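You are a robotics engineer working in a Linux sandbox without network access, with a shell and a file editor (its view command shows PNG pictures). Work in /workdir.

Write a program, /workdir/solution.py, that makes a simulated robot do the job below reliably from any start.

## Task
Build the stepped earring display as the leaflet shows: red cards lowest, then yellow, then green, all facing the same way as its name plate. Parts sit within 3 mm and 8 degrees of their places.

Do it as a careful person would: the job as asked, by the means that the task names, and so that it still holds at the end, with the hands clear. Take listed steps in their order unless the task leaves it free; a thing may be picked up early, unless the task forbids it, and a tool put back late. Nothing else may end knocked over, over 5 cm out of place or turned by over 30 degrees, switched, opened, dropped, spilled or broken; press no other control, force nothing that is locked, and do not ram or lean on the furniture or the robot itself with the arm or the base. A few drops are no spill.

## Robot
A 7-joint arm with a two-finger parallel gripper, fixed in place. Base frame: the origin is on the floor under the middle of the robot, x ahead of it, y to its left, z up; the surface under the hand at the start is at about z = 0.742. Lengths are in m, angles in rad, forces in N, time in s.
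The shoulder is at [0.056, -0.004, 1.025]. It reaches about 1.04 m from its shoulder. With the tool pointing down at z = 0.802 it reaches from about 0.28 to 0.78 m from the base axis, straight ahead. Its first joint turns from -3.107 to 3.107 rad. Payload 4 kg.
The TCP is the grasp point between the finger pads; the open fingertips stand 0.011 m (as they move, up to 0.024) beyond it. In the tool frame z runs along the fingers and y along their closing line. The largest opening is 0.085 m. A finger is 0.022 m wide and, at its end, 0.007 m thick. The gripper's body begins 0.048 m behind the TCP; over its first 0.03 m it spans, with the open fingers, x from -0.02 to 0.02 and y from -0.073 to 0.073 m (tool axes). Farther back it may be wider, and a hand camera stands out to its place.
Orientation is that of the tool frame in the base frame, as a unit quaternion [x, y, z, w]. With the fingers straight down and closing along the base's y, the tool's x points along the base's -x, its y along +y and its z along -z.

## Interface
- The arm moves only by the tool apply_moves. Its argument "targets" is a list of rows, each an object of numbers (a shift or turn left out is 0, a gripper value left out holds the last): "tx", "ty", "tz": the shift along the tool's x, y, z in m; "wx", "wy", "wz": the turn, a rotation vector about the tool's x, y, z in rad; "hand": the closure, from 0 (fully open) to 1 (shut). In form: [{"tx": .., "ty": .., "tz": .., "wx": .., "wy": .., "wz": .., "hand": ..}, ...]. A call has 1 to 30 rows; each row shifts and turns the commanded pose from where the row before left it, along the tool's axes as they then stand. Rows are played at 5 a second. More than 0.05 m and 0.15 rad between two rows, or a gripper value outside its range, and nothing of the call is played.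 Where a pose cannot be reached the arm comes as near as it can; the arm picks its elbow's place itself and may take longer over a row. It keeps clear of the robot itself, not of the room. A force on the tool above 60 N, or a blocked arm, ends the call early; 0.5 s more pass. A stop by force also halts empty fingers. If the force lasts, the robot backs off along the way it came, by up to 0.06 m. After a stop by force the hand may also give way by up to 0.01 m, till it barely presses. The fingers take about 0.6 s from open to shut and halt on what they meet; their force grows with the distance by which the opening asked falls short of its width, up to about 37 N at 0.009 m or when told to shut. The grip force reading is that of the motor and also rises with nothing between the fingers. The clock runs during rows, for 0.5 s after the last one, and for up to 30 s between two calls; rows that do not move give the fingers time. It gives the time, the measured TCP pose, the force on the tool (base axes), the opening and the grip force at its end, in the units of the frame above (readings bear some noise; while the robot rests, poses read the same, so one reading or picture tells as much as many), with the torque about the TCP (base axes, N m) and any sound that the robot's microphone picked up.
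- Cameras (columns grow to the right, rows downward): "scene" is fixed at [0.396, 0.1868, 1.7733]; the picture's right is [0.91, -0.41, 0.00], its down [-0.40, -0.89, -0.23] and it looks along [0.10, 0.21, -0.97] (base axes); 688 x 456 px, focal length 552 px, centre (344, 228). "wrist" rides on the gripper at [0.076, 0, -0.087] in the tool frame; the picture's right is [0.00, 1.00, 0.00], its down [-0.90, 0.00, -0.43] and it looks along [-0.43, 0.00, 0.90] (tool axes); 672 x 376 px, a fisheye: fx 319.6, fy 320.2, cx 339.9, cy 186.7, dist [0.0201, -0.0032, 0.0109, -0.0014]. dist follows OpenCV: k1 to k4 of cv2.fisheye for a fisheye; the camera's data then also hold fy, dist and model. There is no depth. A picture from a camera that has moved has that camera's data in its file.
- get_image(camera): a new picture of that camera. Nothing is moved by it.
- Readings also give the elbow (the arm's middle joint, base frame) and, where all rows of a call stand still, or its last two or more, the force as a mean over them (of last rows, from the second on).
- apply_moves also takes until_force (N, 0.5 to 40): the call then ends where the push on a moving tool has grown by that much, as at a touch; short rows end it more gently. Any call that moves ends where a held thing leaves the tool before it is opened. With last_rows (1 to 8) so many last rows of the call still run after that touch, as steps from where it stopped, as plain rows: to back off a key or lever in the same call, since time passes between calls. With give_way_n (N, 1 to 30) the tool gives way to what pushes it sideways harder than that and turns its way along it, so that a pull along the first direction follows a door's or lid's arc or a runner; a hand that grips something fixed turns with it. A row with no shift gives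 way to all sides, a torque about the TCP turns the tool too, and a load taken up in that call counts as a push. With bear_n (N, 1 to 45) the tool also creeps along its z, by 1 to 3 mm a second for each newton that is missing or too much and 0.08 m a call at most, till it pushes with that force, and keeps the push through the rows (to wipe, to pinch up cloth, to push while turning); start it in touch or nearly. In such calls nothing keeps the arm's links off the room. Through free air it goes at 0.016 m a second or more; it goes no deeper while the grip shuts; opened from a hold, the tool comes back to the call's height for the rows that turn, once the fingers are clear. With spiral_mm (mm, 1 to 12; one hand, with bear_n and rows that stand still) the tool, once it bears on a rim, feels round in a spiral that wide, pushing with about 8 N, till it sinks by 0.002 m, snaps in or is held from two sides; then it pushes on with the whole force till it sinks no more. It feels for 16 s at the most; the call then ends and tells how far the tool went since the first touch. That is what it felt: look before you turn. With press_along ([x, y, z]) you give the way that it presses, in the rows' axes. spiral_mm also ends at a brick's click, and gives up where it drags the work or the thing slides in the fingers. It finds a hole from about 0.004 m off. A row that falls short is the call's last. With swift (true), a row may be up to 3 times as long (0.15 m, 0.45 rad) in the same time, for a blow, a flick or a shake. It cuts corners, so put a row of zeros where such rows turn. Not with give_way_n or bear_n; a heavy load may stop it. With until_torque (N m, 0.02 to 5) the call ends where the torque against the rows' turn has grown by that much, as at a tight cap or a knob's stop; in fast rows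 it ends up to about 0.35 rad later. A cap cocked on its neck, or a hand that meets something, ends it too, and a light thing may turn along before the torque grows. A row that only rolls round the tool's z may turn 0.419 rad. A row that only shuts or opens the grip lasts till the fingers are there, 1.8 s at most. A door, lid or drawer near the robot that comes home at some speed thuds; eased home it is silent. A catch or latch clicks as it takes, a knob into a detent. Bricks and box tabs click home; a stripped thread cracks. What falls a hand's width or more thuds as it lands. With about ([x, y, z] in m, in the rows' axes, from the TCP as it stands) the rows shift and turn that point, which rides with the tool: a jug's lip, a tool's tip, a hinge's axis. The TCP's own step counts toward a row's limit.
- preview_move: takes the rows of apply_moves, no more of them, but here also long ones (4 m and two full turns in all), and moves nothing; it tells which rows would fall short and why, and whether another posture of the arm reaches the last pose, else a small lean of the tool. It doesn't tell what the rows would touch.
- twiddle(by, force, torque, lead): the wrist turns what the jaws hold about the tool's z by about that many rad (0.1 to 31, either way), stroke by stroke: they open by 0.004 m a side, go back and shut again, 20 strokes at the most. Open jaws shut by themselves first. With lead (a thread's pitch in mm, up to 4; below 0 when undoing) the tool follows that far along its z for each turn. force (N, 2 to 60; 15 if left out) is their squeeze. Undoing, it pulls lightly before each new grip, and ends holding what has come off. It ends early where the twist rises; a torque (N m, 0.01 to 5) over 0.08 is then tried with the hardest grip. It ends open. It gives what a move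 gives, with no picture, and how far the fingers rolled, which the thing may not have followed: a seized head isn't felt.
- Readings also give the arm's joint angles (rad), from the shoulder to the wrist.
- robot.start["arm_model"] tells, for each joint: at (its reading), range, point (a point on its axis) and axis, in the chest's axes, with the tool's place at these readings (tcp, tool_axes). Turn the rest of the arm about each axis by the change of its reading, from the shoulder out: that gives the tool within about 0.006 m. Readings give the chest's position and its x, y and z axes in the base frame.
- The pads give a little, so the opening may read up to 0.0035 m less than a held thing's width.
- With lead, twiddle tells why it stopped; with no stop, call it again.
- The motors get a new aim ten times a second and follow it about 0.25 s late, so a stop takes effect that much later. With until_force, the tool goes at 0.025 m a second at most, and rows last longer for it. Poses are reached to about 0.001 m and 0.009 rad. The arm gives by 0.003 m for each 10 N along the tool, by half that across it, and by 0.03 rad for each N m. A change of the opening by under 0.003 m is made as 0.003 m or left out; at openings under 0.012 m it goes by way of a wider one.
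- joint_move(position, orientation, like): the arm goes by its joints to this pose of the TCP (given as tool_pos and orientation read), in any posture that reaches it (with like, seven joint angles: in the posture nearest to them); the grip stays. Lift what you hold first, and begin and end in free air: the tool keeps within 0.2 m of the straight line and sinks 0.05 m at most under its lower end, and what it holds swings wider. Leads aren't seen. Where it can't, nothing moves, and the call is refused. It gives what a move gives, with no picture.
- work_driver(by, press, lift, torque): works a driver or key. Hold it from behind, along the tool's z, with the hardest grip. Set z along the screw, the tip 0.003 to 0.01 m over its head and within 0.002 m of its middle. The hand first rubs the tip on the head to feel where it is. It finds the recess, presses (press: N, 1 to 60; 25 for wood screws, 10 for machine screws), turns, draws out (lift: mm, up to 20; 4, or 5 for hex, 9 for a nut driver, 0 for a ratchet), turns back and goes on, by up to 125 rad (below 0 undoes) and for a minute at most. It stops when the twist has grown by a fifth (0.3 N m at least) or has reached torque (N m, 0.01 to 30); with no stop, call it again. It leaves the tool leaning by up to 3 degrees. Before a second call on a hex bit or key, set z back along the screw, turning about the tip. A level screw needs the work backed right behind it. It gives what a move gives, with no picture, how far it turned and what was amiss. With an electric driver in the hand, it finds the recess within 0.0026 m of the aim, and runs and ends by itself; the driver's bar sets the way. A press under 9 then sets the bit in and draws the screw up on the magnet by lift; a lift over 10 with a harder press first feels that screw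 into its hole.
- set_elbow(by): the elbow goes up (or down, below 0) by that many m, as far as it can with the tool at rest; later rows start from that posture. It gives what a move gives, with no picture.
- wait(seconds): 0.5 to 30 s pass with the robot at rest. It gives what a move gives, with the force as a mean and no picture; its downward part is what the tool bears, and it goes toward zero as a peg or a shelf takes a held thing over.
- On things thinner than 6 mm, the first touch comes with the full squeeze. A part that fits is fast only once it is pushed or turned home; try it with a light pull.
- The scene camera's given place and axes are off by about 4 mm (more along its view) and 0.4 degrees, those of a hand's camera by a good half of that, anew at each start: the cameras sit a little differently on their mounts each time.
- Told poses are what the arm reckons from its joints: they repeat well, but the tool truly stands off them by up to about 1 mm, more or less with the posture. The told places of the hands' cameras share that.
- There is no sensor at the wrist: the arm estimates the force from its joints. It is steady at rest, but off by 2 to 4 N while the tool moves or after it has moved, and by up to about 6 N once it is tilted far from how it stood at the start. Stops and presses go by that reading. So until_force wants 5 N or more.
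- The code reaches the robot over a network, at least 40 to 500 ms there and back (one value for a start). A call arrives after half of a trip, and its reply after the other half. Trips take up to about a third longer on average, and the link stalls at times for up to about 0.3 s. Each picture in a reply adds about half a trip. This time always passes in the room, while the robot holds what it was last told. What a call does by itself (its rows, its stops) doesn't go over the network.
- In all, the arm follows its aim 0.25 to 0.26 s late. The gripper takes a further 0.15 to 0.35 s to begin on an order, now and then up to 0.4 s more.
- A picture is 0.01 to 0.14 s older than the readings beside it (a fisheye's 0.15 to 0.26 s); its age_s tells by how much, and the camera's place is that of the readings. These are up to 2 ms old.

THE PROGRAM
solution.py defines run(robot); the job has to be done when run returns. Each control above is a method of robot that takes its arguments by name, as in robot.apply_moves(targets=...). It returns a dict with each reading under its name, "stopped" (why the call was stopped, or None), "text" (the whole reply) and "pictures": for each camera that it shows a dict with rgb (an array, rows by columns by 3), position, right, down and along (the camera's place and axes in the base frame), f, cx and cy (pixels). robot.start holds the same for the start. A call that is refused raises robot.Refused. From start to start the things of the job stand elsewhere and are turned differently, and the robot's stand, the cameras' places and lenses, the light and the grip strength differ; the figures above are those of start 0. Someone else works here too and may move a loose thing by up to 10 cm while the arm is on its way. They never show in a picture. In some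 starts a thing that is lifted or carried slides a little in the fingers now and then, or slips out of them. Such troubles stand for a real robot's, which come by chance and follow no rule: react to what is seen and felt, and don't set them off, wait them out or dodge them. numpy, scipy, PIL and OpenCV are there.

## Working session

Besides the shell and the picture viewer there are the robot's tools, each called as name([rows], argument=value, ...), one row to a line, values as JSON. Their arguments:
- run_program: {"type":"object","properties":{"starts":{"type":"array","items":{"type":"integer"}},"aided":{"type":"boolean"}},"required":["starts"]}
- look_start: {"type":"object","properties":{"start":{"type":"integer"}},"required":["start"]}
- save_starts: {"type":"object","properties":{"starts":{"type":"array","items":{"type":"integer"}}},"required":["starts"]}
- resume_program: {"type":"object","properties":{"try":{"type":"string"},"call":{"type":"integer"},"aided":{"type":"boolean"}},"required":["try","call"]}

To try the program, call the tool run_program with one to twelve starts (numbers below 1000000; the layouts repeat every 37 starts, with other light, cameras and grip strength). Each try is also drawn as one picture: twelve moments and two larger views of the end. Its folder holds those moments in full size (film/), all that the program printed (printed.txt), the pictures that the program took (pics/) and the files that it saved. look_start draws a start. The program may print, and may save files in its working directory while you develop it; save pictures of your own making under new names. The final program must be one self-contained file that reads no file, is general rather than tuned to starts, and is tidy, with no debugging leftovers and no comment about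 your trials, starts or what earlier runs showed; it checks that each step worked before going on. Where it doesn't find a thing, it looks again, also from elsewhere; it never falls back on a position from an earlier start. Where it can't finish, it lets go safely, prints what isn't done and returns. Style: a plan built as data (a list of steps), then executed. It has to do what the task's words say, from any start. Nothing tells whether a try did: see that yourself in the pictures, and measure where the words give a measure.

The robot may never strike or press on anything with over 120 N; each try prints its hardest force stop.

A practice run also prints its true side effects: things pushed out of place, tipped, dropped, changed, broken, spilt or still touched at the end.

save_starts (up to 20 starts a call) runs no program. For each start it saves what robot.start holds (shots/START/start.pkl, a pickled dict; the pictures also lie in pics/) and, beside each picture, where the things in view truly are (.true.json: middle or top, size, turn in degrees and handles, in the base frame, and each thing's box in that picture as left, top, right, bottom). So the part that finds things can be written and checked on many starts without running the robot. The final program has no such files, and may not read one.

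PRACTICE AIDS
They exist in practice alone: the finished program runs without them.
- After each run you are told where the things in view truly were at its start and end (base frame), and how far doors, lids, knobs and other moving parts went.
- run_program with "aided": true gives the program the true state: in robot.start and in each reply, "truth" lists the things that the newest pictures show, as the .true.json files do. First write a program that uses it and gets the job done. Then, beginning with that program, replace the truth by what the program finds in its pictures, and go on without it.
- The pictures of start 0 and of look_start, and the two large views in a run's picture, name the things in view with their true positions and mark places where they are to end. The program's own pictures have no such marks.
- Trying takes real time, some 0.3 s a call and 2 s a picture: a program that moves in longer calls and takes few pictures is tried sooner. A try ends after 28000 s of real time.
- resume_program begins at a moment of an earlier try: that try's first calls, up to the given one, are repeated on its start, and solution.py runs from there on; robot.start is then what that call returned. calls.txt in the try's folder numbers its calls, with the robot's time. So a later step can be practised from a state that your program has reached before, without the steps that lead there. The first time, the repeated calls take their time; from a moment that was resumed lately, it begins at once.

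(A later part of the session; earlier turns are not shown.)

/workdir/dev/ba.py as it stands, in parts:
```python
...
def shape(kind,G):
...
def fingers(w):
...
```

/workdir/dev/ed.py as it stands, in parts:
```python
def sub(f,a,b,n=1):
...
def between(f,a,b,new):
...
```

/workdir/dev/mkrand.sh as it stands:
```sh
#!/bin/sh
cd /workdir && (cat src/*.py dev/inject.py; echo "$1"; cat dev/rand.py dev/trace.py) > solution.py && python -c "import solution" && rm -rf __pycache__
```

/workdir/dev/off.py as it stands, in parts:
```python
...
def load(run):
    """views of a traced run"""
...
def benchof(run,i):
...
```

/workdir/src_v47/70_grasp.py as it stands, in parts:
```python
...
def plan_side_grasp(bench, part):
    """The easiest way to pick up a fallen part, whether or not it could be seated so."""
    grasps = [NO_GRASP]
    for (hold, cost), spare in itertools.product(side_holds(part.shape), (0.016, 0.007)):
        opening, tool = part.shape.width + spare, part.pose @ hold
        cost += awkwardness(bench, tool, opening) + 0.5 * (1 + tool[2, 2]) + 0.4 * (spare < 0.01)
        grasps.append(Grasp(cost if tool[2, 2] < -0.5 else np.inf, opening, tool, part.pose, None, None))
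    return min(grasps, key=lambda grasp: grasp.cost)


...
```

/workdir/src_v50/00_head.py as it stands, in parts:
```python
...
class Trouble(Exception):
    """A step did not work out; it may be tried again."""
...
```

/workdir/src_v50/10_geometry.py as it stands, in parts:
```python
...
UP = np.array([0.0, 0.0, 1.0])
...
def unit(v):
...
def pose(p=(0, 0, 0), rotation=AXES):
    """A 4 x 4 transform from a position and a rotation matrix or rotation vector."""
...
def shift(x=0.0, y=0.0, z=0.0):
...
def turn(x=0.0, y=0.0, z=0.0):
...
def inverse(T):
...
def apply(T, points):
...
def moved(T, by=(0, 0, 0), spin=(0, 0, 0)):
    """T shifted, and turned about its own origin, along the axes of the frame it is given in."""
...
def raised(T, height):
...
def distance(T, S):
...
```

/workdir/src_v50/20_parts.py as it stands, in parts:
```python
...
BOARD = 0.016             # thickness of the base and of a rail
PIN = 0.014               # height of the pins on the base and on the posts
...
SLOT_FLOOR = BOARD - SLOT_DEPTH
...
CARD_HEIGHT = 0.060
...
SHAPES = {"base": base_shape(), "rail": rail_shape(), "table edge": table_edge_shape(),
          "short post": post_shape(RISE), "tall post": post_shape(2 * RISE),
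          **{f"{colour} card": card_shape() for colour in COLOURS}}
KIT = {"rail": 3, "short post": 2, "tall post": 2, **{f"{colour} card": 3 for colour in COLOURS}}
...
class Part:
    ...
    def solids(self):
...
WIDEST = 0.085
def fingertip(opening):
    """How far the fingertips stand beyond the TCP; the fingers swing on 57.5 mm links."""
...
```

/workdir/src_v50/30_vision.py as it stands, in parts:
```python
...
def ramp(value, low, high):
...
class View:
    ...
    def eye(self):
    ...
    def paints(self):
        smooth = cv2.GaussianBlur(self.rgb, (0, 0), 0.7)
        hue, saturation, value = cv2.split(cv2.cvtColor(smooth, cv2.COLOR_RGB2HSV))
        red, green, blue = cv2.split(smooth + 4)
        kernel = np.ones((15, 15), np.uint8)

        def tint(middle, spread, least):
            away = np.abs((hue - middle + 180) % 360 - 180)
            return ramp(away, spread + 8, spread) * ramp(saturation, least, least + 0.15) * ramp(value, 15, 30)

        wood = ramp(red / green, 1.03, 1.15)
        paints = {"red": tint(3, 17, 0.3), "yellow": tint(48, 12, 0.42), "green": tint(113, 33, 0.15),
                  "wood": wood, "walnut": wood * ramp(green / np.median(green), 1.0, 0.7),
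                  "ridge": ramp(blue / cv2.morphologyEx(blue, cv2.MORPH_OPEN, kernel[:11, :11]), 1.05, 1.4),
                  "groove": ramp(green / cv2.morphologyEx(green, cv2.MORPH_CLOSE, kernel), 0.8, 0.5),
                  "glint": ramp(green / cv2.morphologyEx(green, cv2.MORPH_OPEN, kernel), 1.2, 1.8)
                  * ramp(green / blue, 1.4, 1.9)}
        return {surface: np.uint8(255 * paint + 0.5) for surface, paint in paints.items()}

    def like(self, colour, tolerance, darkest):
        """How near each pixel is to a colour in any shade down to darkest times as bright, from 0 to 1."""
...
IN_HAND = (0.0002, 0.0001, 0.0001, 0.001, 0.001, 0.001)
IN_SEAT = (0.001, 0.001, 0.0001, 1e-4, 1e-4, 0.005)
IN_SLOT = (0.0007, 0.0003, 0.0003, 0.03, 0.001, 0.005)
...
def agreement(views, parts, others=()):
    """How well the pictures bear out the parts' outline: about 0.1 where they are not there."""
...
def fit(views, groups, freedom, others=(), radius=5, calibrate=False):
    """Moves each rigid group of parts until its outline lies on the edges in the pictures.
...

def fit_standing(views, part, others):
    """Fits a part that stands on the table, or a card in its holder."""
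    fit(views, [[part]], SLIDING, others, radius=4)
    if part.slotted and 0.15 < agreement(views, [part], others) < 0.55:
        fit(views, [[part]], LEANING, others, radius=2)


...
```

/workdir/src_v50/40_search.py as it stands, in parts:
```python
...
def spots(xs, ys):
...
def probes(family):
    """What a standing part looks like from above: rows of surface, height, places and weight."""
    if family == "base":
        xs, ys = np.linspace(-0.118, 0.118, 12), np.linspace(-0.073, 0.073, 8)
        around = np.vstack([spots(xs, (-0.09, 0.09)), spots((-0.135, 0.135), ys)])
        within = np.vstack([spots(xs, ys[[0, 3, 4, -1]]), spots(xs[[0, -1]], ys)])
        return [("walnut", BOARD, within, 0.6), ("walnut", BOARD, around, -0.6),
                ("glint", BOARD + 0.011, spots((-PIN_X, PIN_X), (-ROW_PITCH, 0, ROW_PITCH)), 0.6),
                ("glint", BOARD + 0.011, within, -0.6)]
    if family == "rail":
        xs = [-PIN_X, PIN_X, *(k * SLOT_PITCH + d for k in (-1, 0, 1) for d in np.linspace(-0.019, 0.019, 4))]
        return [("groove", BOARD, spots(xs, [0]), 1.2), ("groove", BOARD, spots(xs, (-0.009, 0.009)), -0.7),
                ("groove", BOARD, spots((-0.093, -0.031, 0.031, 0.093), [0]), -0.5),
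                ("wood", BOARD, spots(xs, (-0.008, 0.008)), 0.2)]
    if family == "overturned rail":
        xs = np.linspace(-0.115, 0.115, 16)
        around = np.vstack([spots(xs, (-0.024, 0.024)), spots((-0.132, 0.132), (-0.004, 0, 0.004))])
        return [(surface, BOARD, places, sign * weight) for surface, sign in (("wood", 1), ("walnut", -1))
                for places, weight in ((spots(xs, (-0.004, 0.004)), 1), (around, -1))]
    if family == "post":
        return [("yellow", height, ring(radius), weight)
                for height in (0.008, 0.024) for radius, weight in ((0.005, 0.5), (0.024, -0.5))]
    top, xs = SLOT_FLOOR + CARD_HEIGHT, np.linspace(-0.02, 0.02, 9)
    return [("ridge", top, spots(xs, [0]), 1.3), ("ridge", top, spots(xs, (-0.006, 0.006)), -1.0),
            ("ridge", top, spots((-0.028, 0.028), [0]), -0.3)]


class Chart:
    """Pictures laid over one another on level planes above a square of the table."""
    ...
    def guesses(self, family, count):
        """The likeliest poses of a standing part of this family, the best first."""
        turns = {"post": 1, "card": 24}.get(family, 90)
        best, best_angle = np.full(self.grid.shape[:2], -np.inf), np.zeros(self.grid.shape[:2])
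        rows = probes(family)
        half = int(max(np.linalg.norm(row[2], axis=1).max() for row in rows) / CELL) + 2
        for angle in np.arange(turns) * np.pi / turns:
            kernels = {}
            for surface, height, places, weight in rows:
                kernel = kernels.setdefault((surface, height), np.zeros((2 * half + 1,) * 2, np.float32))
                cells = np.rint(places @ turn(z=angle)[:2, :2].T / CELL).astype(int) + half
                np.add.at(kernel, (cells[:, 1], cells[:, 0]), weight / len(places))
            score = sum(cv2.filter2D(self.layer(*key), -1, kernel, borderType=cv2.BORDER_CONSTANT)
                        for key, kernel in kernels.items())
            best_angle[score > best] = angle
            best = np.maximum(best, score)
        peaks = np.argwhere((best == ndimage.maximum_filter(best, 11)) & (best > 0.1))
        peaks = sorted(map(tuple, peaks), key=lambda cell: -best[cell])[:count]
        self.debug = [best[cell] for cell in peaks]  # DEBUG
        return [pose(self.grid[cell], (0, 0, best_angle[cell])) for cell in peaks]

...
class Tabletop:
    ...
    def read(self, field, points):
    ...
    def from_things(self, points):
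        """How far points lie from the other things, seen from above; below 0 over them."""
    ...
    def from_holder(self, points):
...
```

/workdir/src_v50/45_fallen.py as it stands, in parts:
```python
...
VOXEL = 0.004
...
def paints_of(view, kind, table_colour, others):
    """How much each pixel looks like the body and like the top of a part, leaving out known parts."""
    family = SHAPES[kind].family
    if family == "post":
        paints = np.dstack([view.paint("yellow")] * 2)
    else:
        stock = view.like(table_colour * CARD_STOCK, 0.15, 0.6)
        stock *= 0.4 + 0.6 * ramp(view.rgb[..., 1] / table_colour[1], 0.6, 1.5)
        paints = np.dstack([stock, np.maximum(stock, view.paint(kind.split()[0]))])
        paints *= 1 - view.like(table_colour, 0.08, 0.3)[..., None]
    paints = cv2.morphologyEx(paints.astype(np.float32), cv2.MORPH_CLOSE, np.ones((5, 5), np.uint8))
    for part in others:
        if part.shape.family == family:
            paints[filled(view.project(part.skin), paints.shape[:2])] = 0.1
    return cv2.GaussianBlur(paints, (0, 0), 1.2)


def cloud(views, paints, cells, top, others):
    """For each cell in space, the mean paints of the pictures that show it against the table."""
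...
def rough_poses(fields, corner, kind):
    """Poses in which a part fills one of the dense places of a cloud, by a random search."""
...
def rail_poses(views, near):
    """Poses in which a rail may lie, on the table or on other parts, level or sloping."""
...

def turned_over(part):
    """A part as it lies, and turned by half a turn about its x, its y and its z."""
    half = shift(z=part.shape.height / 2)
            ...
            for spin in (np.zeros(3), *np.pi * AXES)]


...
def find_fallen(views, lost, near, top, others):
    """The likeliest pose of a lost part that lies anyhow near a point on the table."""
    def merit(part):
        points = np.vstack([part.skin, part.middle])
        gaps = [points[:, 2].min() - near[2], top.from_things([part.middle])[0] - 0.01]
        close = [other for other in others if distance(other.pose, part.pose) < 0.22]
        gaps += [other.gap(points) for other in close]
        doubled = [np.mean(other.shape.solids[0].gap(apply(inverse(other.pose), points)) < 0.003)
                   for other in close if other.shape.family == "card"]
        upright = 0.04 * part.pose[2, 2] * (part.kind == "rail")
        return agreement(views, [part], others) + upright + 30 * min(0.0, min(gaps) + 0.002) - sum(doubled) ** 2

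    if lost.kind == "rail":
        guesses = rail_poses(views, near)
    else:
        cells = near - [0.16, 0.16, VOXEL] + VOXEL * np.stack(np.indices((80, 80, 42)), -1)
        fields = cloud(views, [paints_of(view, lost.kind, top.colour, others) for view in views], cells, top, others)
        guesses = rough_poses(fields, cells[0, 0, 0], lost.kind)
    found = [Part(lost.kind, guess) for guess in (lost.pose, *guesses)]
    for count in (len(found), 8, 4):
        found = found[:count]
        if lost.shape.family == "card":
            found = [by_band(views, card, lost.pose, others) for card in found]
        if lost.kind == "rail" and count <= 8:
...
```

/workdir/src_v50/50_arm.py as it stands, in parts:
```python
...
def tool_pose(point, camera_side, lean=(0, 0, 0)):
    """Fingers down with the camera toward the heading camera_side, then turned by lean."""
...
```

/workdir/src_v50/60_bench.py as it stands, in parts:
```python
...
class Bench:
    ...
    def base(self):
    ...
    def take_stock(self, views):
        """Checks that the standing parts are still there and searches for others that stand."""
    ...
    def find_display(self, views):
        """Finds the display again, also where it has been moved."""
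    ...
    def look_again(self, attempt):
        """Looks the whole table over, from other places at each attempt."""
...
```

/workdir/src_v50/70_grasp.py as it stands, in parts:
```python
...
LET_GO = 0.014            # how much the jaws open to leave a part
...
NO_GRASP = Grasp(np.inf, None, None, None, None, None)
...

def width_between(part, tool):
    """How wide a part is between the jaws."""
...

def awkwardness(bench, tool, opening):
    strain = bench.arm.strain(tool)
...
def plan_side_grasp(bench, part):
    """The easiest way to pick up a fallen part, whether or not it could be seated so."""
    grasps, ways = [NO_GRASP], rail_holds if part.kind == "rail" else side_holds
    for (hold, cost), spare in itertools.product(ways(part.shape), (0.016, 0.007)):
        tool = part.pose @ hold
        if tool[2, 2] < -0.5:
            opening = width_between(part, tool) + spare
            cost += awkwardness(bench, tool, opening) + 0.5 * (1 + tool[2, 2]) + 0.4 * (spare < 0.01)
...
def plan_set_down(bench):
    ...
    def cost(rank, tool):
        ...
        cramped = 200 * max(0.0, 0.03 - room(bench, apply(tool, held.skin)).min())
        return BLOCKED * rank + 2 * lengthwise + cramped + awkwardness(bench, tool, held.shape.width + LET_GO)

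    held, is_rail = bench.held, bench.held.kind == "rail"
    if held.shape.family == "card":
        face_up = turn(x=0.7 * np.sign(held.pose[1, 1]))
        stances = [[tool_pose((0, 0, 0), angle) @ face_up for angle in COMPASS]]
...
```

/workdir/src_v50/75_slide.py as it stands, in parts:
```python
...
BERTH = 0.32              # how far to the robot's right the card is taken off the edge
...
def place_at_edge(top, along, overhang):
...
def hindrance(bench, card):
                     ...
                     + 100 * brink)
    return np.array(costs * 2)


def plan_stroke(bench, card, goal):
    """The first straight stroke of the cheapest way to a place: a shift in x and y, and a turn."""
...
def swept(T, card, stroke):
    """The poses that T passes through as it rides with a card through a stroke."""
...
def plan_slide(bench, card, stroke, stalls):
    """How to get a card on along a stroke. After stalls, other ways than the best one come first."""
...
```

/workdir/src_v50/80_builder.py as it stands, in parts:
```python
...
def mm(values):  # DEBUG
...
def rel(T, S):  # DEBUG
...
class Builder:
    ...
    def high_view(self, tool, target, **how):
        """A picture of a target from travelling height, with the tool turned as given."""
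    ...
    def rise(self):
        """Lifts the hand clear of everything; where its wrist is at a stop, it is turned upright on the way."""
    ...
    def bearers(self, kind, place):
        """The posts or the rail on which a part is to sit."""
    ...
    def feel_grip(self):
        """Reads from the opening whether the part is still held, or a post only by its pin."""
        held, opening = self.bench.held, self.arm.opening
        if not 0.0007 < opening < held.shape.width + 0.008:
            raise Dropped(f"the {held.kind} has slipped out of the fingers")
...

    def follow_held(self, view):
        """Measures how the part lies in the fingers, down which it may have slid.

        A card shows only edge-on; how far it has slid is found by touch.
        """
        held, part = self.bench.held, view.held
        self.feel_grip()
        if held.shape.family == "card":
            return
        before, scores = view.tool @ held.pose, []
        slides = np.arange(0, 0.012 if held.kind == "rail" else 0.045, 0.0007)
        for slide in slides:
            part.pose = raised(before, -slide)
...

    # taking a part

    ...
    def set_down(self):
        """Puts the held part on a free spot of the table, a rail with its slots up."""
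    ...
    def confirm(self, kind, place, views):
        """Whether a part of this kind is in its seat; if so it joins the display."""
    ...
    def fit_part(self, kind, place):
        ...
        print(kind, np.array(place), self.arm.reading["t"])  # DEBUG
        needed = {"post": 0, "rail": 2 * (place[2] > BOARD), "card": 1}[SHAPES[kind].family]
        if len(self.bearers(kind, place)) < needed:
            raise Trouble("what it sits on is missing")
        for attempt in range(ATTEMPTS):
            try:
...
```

```bash
cd /workdir && cat runs/01[678]*/out.txt runs/04[36]*/out.txt runs/050*/out.txt 2>/dev/null | grep -h "not where" | sort | uniq -c; cat > /tmp/e.py <<'E'
exec(open('/workdir/dev/ed.py').read())
# held part
sub('30_vision.py','IN_SEAT = (','SLIPPING = (0.003, 0.0001, 0.003, 0.001, 0.01, 0.001)\nIN_SEAT = (')
sub('30_vision.py','def fit_standing(','''def fit_in_hand(view, part):
    """Fits a held part, which may have slid down the fingers and, less often, across them."""
    def merit(at):
        part.pose = at
        return agreement([view], [part])

    start = part.pose
    lower = max((raised(start, -slide) for slide in np.arange(0, 0.75 * part.shape.height + 0.012 * (part.kind != "rail"), 0.0007)), key=merit)
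    part.pose = lower if merit(lower) > max(merit(start) + 0.15, 0.2) else start
    fit([view], [[part]], IN_HAND, radius=3)
    plain, sight = part.pose, unit(part.middle - view.eye)
    part.pose = max((moved(lower, far * sight + high * UP) for far in np.linspace(-0.01, 0.01, 11)
                     for high in (-0.001, 0, 0.001)), key=merit)
    fit([view], [[part]], SLIPPING, radius=2)
    across = part.pose
    part.pose = across if distance(across, plain) > 0.003 and merit(across) > merit(plain) + 0.12 else plain


def fit_standing(''')
sub('30_vision.py','''    start = part.pose
    lower = max((raised(start, -slide) for slide in np.arange(0, 0.75 * part.shape.height + 0.012 * (part.kind != "rail"), 0.0007)), key=merit)
''','''    start, longest = part.pose, 0.012 if part.kind == "rail" else 0.045
    lower = max((raised(start, -slide) for slide in np.arange(0, longest, 0.0007)), key=merit)
''')
between('80_builder.py','    def follow_held(','    # taking a part','''    def follow_held(self, view):
        """Measures how the part lies in the fingers. A card shows only edge-on and is measured by touch."""
        held = self.bench.held
        self.feel_grip()
        if held.shape.family != "card":
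            view.held.pose = view.tool @ held.pose
            before = view.held.pose  # DEBUG
            fit_in_hand(view, view.held)
            print("  held", view.index, rel(view.held.pose, before), "%.2f" % agreement([view], [view.held]), mm(self.arm.opening), "SLID" * (distance(view.held.pose, before) > 0.001))  # DEBUG
            held.pose = inverse(view.tool) @ view.held.pose

''')
# search
sub('30_vision.py','''                  "wood": wood, "walnut"''','''                  "rim": np.linalg.norm(self.grain, axis=2),
                  "wood": wood, "walnut"''')
sub('40_search.py','''    top, xs = SLOT_FLOOR + CARD_HEIGHT, np.linspace(-0.02, 0.02, 9)
''','''    top, xs = SLOT_FLOOR + CARD_HEIGHT, np.linspace(-0.02, 0.02, 9)
    if family == "flat card":
        return [("rim", 0.001, np.vstack([spots(xs, (-y, y)), spots((-x, x), 1.4 * xs)]), weight)
                for x, y, weight in ((0.022, 0.03, 1), (0.028, 0.036, -0.7))]
''')
sub('40_search.py','turns = {"post": 1, "card": 24}','turns = {"post": 1, "card": 24, "flat card": 24}')
sub('40_search.py','"""What a standing part looks like from above','"""What a part looks like from above')
sub('40_search.py','"""The likeliest poses of a standing part of this family','"""The likeliest poses of a part of this family')
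sub('45_fallen.py','''        paints *= 1 - view.like(table_colour, 0.08, 0.3)[..., None]
''','''        paints *= 1 - view.like(table_colour, 0.08, 0.3)[..., None]
        burnt_out = ramp(view.rgb[..., :2].min(2, keepdims=True), 238, 250)
        paints = np.maximum(paints, burnt_out)
''')
sub('45_fallen.py','def turned_over(','''def flat_poses(views, near):
    """Poses in which a card may lie flat, on the table or on a board."""
    for height in (0.0012, BOARD + 0.0012):
        for guess in Chart(views, near + height * UP, 0.2).guesses("flat card", 3):
            yield guess @ turn(x=np.pi / 2) @ shift(z=-CARD_HEIGHT / 2)


def turned_over(''')
between('45_fallen.py','    def merit(part):','    found = [Part(lost.kind, guess)','''    def merit(part):
        points = np.vstack([part.skin, part.middle])
        heights = points[:, 2] - near[2]
        close = [other for other in others if distance(other.pose, part.pose) < 0.22]
        gap = min([heights.min(), *(other.gap(points) for other in close)])
        sunk = max(0.0, -0.002 - gap, 0.008 - top.from_things([part.middle])[0])
        afloat = max(0.0, min(gap, np.maximum(heights - BOARD, top.from_holder(points)).min()) - 0.006)
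        doubled = sum(np.mean(other.shape.solids[0].gap(apply(inverse(other.pose), points)) < 0.003)
                      for other in close if other.shape.family == "card")
        upright = 0.04 * part.pose[2, 2] * (part.kind == "rail")
        return agreement(views, [part], others) + upright - 30 * sunk - 15 * afloat - doubled ** 2

    if lost.kind == "rail":
        guesses = rail_poses(views, near)
    else:
        cells = near - [0.16, 0.16, VOXEL] + VOXEL * np.stack(np.indices((80, 80, 42)), -1)
        fields = cloud(views, [paints_of(view, lost.kind, top.colour, others) for view in views], cells, top, others)
        guesses = rough_poses(fields, cells[0, 0, 0], lost.kind)
    if lost.shape.family == "card":
        guesses = [*guesses, *flat_poses(views, near)]
''')
# route
sub('75_slide.py','''    return np.array(costs * 2)
''','''    return np.pad(np.array(costs * 2)[:, :-1, :-1], ((0, 0), (0, 1), (0, 1)), constant_values=1e5)
''')
# posts end to end
sub('70_grasp.py','def width_between(','''def end_holds(shape):
    """Ways to hold a post by its ends, for where there is no room beside it. It lies with its x up."""
    length = shape.height + PIN
    for side, aside, pitch in itertools.product((-1, 1), (0, 0.004, -0.004), np.linspace(-0.5, 0.5, 5)):
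        hold = shift(y=aside, z=length / 2) @ turn(y=np.pi / 2) @ tool_pose((0, 0, 0), side * np.pi / 2) @ turn(y=pitch)
        yield hold @ shift(z=0.008 - 0.011 * abs(pitch) - fingertip(length)), 3.2 + abs(pitch) + 100 * abs(aside)


def width_between(''')
sub('70_grasp.py','''    grasps, ways = [NO_GRASP], rail_holds if part.kind == "rail" else side_holds
    for (hold, cost), spare in itertools.product(ways(part.shape), (0.016, 0.007)):
''','''    grasps = [NO_GRASP]
    ways = {"rail": [rail_holds], "card": [side_holds], "post": [side_holds, end_holds]}[part.shape.family]
    for (hold, cost), spare in itertools.product(itertools.chain(*(way(part.shape) for way in ways)), (0.016, 0.007)):
''')
sub('70_grasp.py','opening = width_between(part, tool) + spare','opening = min(width_between(part, tool) + spare, WIDEST)')
sub('70_grasp.py','awkwardness(bench, tool, held.shape.width + LET_GO)','awkwardness(bench, tool, opening)')
sub('70_grasp.py','''    held, is_rail = bench.held, bench.held.kind == "rail"
''','''    held, is_rail = bench.held, bench.held.kind == "rail"
    opening = min(width_between(held, np.eye(4)) + LET_GO, WIDEST)
''')
sub('80_builder.py','if not 0.0007 < opening < held.shape.width + 0.008:','if not 0.0007 < opening < width_between(held, np.eye(4)) + 0.008:')
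# frame first
sub('80_builder.py','''        needed = {"post": 0, "rail": 2 * (place[2] > BOARD), "card": 1}[SHAPES[kind].family]
        if len(self.bearers(kind, place)) < needed:
            raise Trouble("what it sits on is missing")
''','''        if kind == "rail" and place[2] > BOARD and len(self.bearers(kind, place)) < 2:
            raise Trouble("a post is missing")
        if SHAPES[kind].family == "card" and [part.kind for part in self.bench.built].count("rail") < KIT["rail"]:
            raise Trouble("a rail is missing")
''')
E
python /tmp/e.py && ./build.sh && python dev/t12.py -r 050_start191:114,124,167,282 050_start214:85,90,131 050_start192:93,103,222 2>&1 | cut -c1-150; python - <<'E'
exec(open('/workdir/dev/off.py').read())
log,get=load('050_start198')
for i in [i for i,e in enumerate(log) if 'seek' in e][::4]:
    B,e,get=benchof('050_start198',i);p=Part('short post',e['found']);p.pose=p.pose@turn(z=np.arctan2(p.pose[2,1],p.pose[2,0]));g=plan_side_grasp(B.bench,p);print(i,g.cost,g.opening,g.pick[2,:3])
B,e,get=benchof('050_start192',222);c=Part('red card',e['found']);b=B.bench
for k in range(8):
    s=plan_stroke(b,c,place_at_edge(b.top,BERTH,-.025));sl=plan_slide(b,c,s,0);c.pose=swept(c.pose,c,sl.stroke)[-1]
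E
```

```text
      6 Noticed: the rail is not where it was.
      5 TROUBLE the rail is not where it was
      6 TROUBLE the short post is not where it was
050_start191 114  fallen 0.81 z2 [ 0. -1.  0.]| 0.81 z2 [ 0. -1.  0.]| 0.81 z2 [ 0. -1.  0.]|
050_start191 124  fallen 0.80 z2 [-0.01 -1.   -0.01]| 0.80 z2 [-0.01 -1.   -0.01]| 0.60 z11 [-0.01 -0.96  0.29]|
050_start191 167  fallen 0.77 z3 [ 0.01 -1.   -0.  ]| 0.77 z3 [ 0.01 -1.   -0.  ]| 0.77 z3 [ 0.01 -1.   -0.  ]|
050_start191 282  fallen 0.07 z155 [-0.17  0.91  0.38]| 0.03 z159 [-0.41  0.91 -0.07]| -0.04 z-13 [ 0.04  1.   -0.05]|
050_start214 85  fallen 0.86 z18 [-0. -1.  0.]| 0.65 z17 [-0.01  1.    0.02]| 0.40 z20 [-0.13 -0.76  0.63]|
050_start214 131  fallen 0.86 z17 [-0.01 -1.   -0.  ]| 0.86 z17 [-0.01 -1.   -0.  ]| 0.61 z17 [-0.01  1.    0.01]|
050_start192 93  fallen 0.59 z41 [-0.28  0.1   0.96]| 0.59 z41 [-0.28  0.1   0.96]| 0.39 z42 [0.01 0.1  0.99]|
050_start192 222  fallen 0.84 z2 [-0.01  1.   -0.01]| 0.84 z2 [-0.01  1.   -0.01]| 0.84 z2 [-0.01  1.   -0.01]|
55 3.807374789444448 0.06000000000000006 [ 0.   -0.03 -1.  ]
166 3.397340646657296 0.06000000000000004 [ 0.   -0.01 -1.  ]
218 3.34982758561124 0.06000000000000003 [-0.   -0.02 -1.  ]
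268 3.350469643687191 0.06000000000000009 [-0.   -0.02 -1.  ]
  route 9 of 121 cost 2.63 [ -30.   -24.  1047.2]
  press 0.0 [ -30.   -24.  1047.2] lean 0.00
  route 9 of 112 cost 2.14 [-42.  -42.  523.6]
  press 0.0 [-42.  -42.  523.6] lean 0.00
  route 10 of 103 cost 1.74 [  6.  -42.  785.4]
  press 0.0 [  6.  -42.  785.4] lean 0.00
  route 8 of 93 cost 1.57 [ 18. -48.   0.]
  press 0.2 [ 18. -48.   0.] lean 0.00
  route 6 of 85 cost 1.25 [ 24.  -30.  261.8]
  press 0.5 [ 24.  -30.  261.8] lean 0.00
  route 71 of 79 cost 0.80 [  330.  -396. -1309.]
  press 0.8 [  330.  -396. -1309.] lean 0.25
  route 8 of 8 cost 0.05 [   0.   -42.  -261.8]
  press 0.0 [   0.   -42.  -261.8] lean 0.00
  route 0 of 0 cost 0.00 [0. 0. 0.]
  press 0.0 [0. 0. 0.] lean 0.00
```

View /workdir/pics/m1.png

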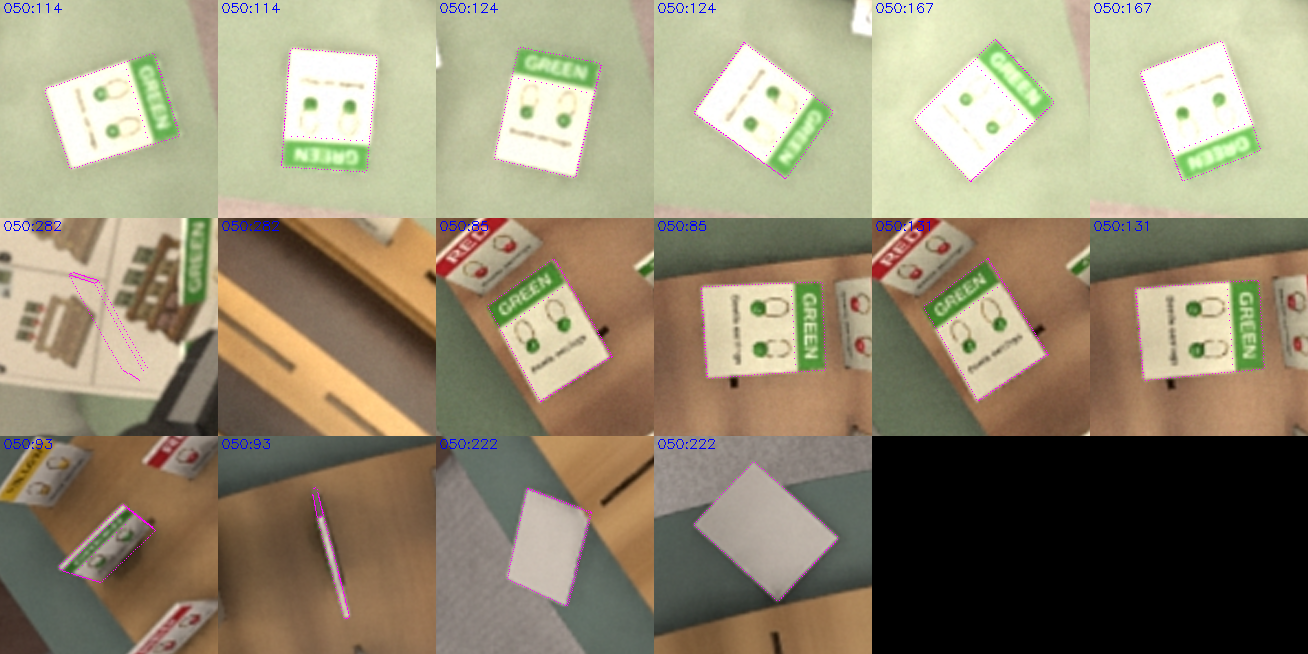

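```bash
cd /workdir && cat > /tmp/e.py <<'E'
exec(open('/workdir/dev/ed.py').read())
between('80_builder.py','        """One attempt at a part.','        if not bench.held:\n            self.fetch','''        """One attempt at a part. After the first, the empty hand looks the whole table over anew."""
        bench = self.bench
        if bench.held and (bench.held.kind != kind or not self.held_for_seat or attempt % 3 == 2):
            self.set_down()
        if bench.held:
            bench.find_display([self.high_view(self.arm.aim, bench.base.middle)])
        elif attempt:
            self.rise()
            views = bench.look_again(attempt)
            if self.confirm(kind, place, views):
                return
            bench.take_stock(views)
''')
E
python /tmp/e.py && dev/mkrand.sh 'SEED=1;PROB={"card":0.4,"post":0.35,"rail":0.15};MOST=5;LOW=0.05;PASSES=2'
```

```text
(no output)
```

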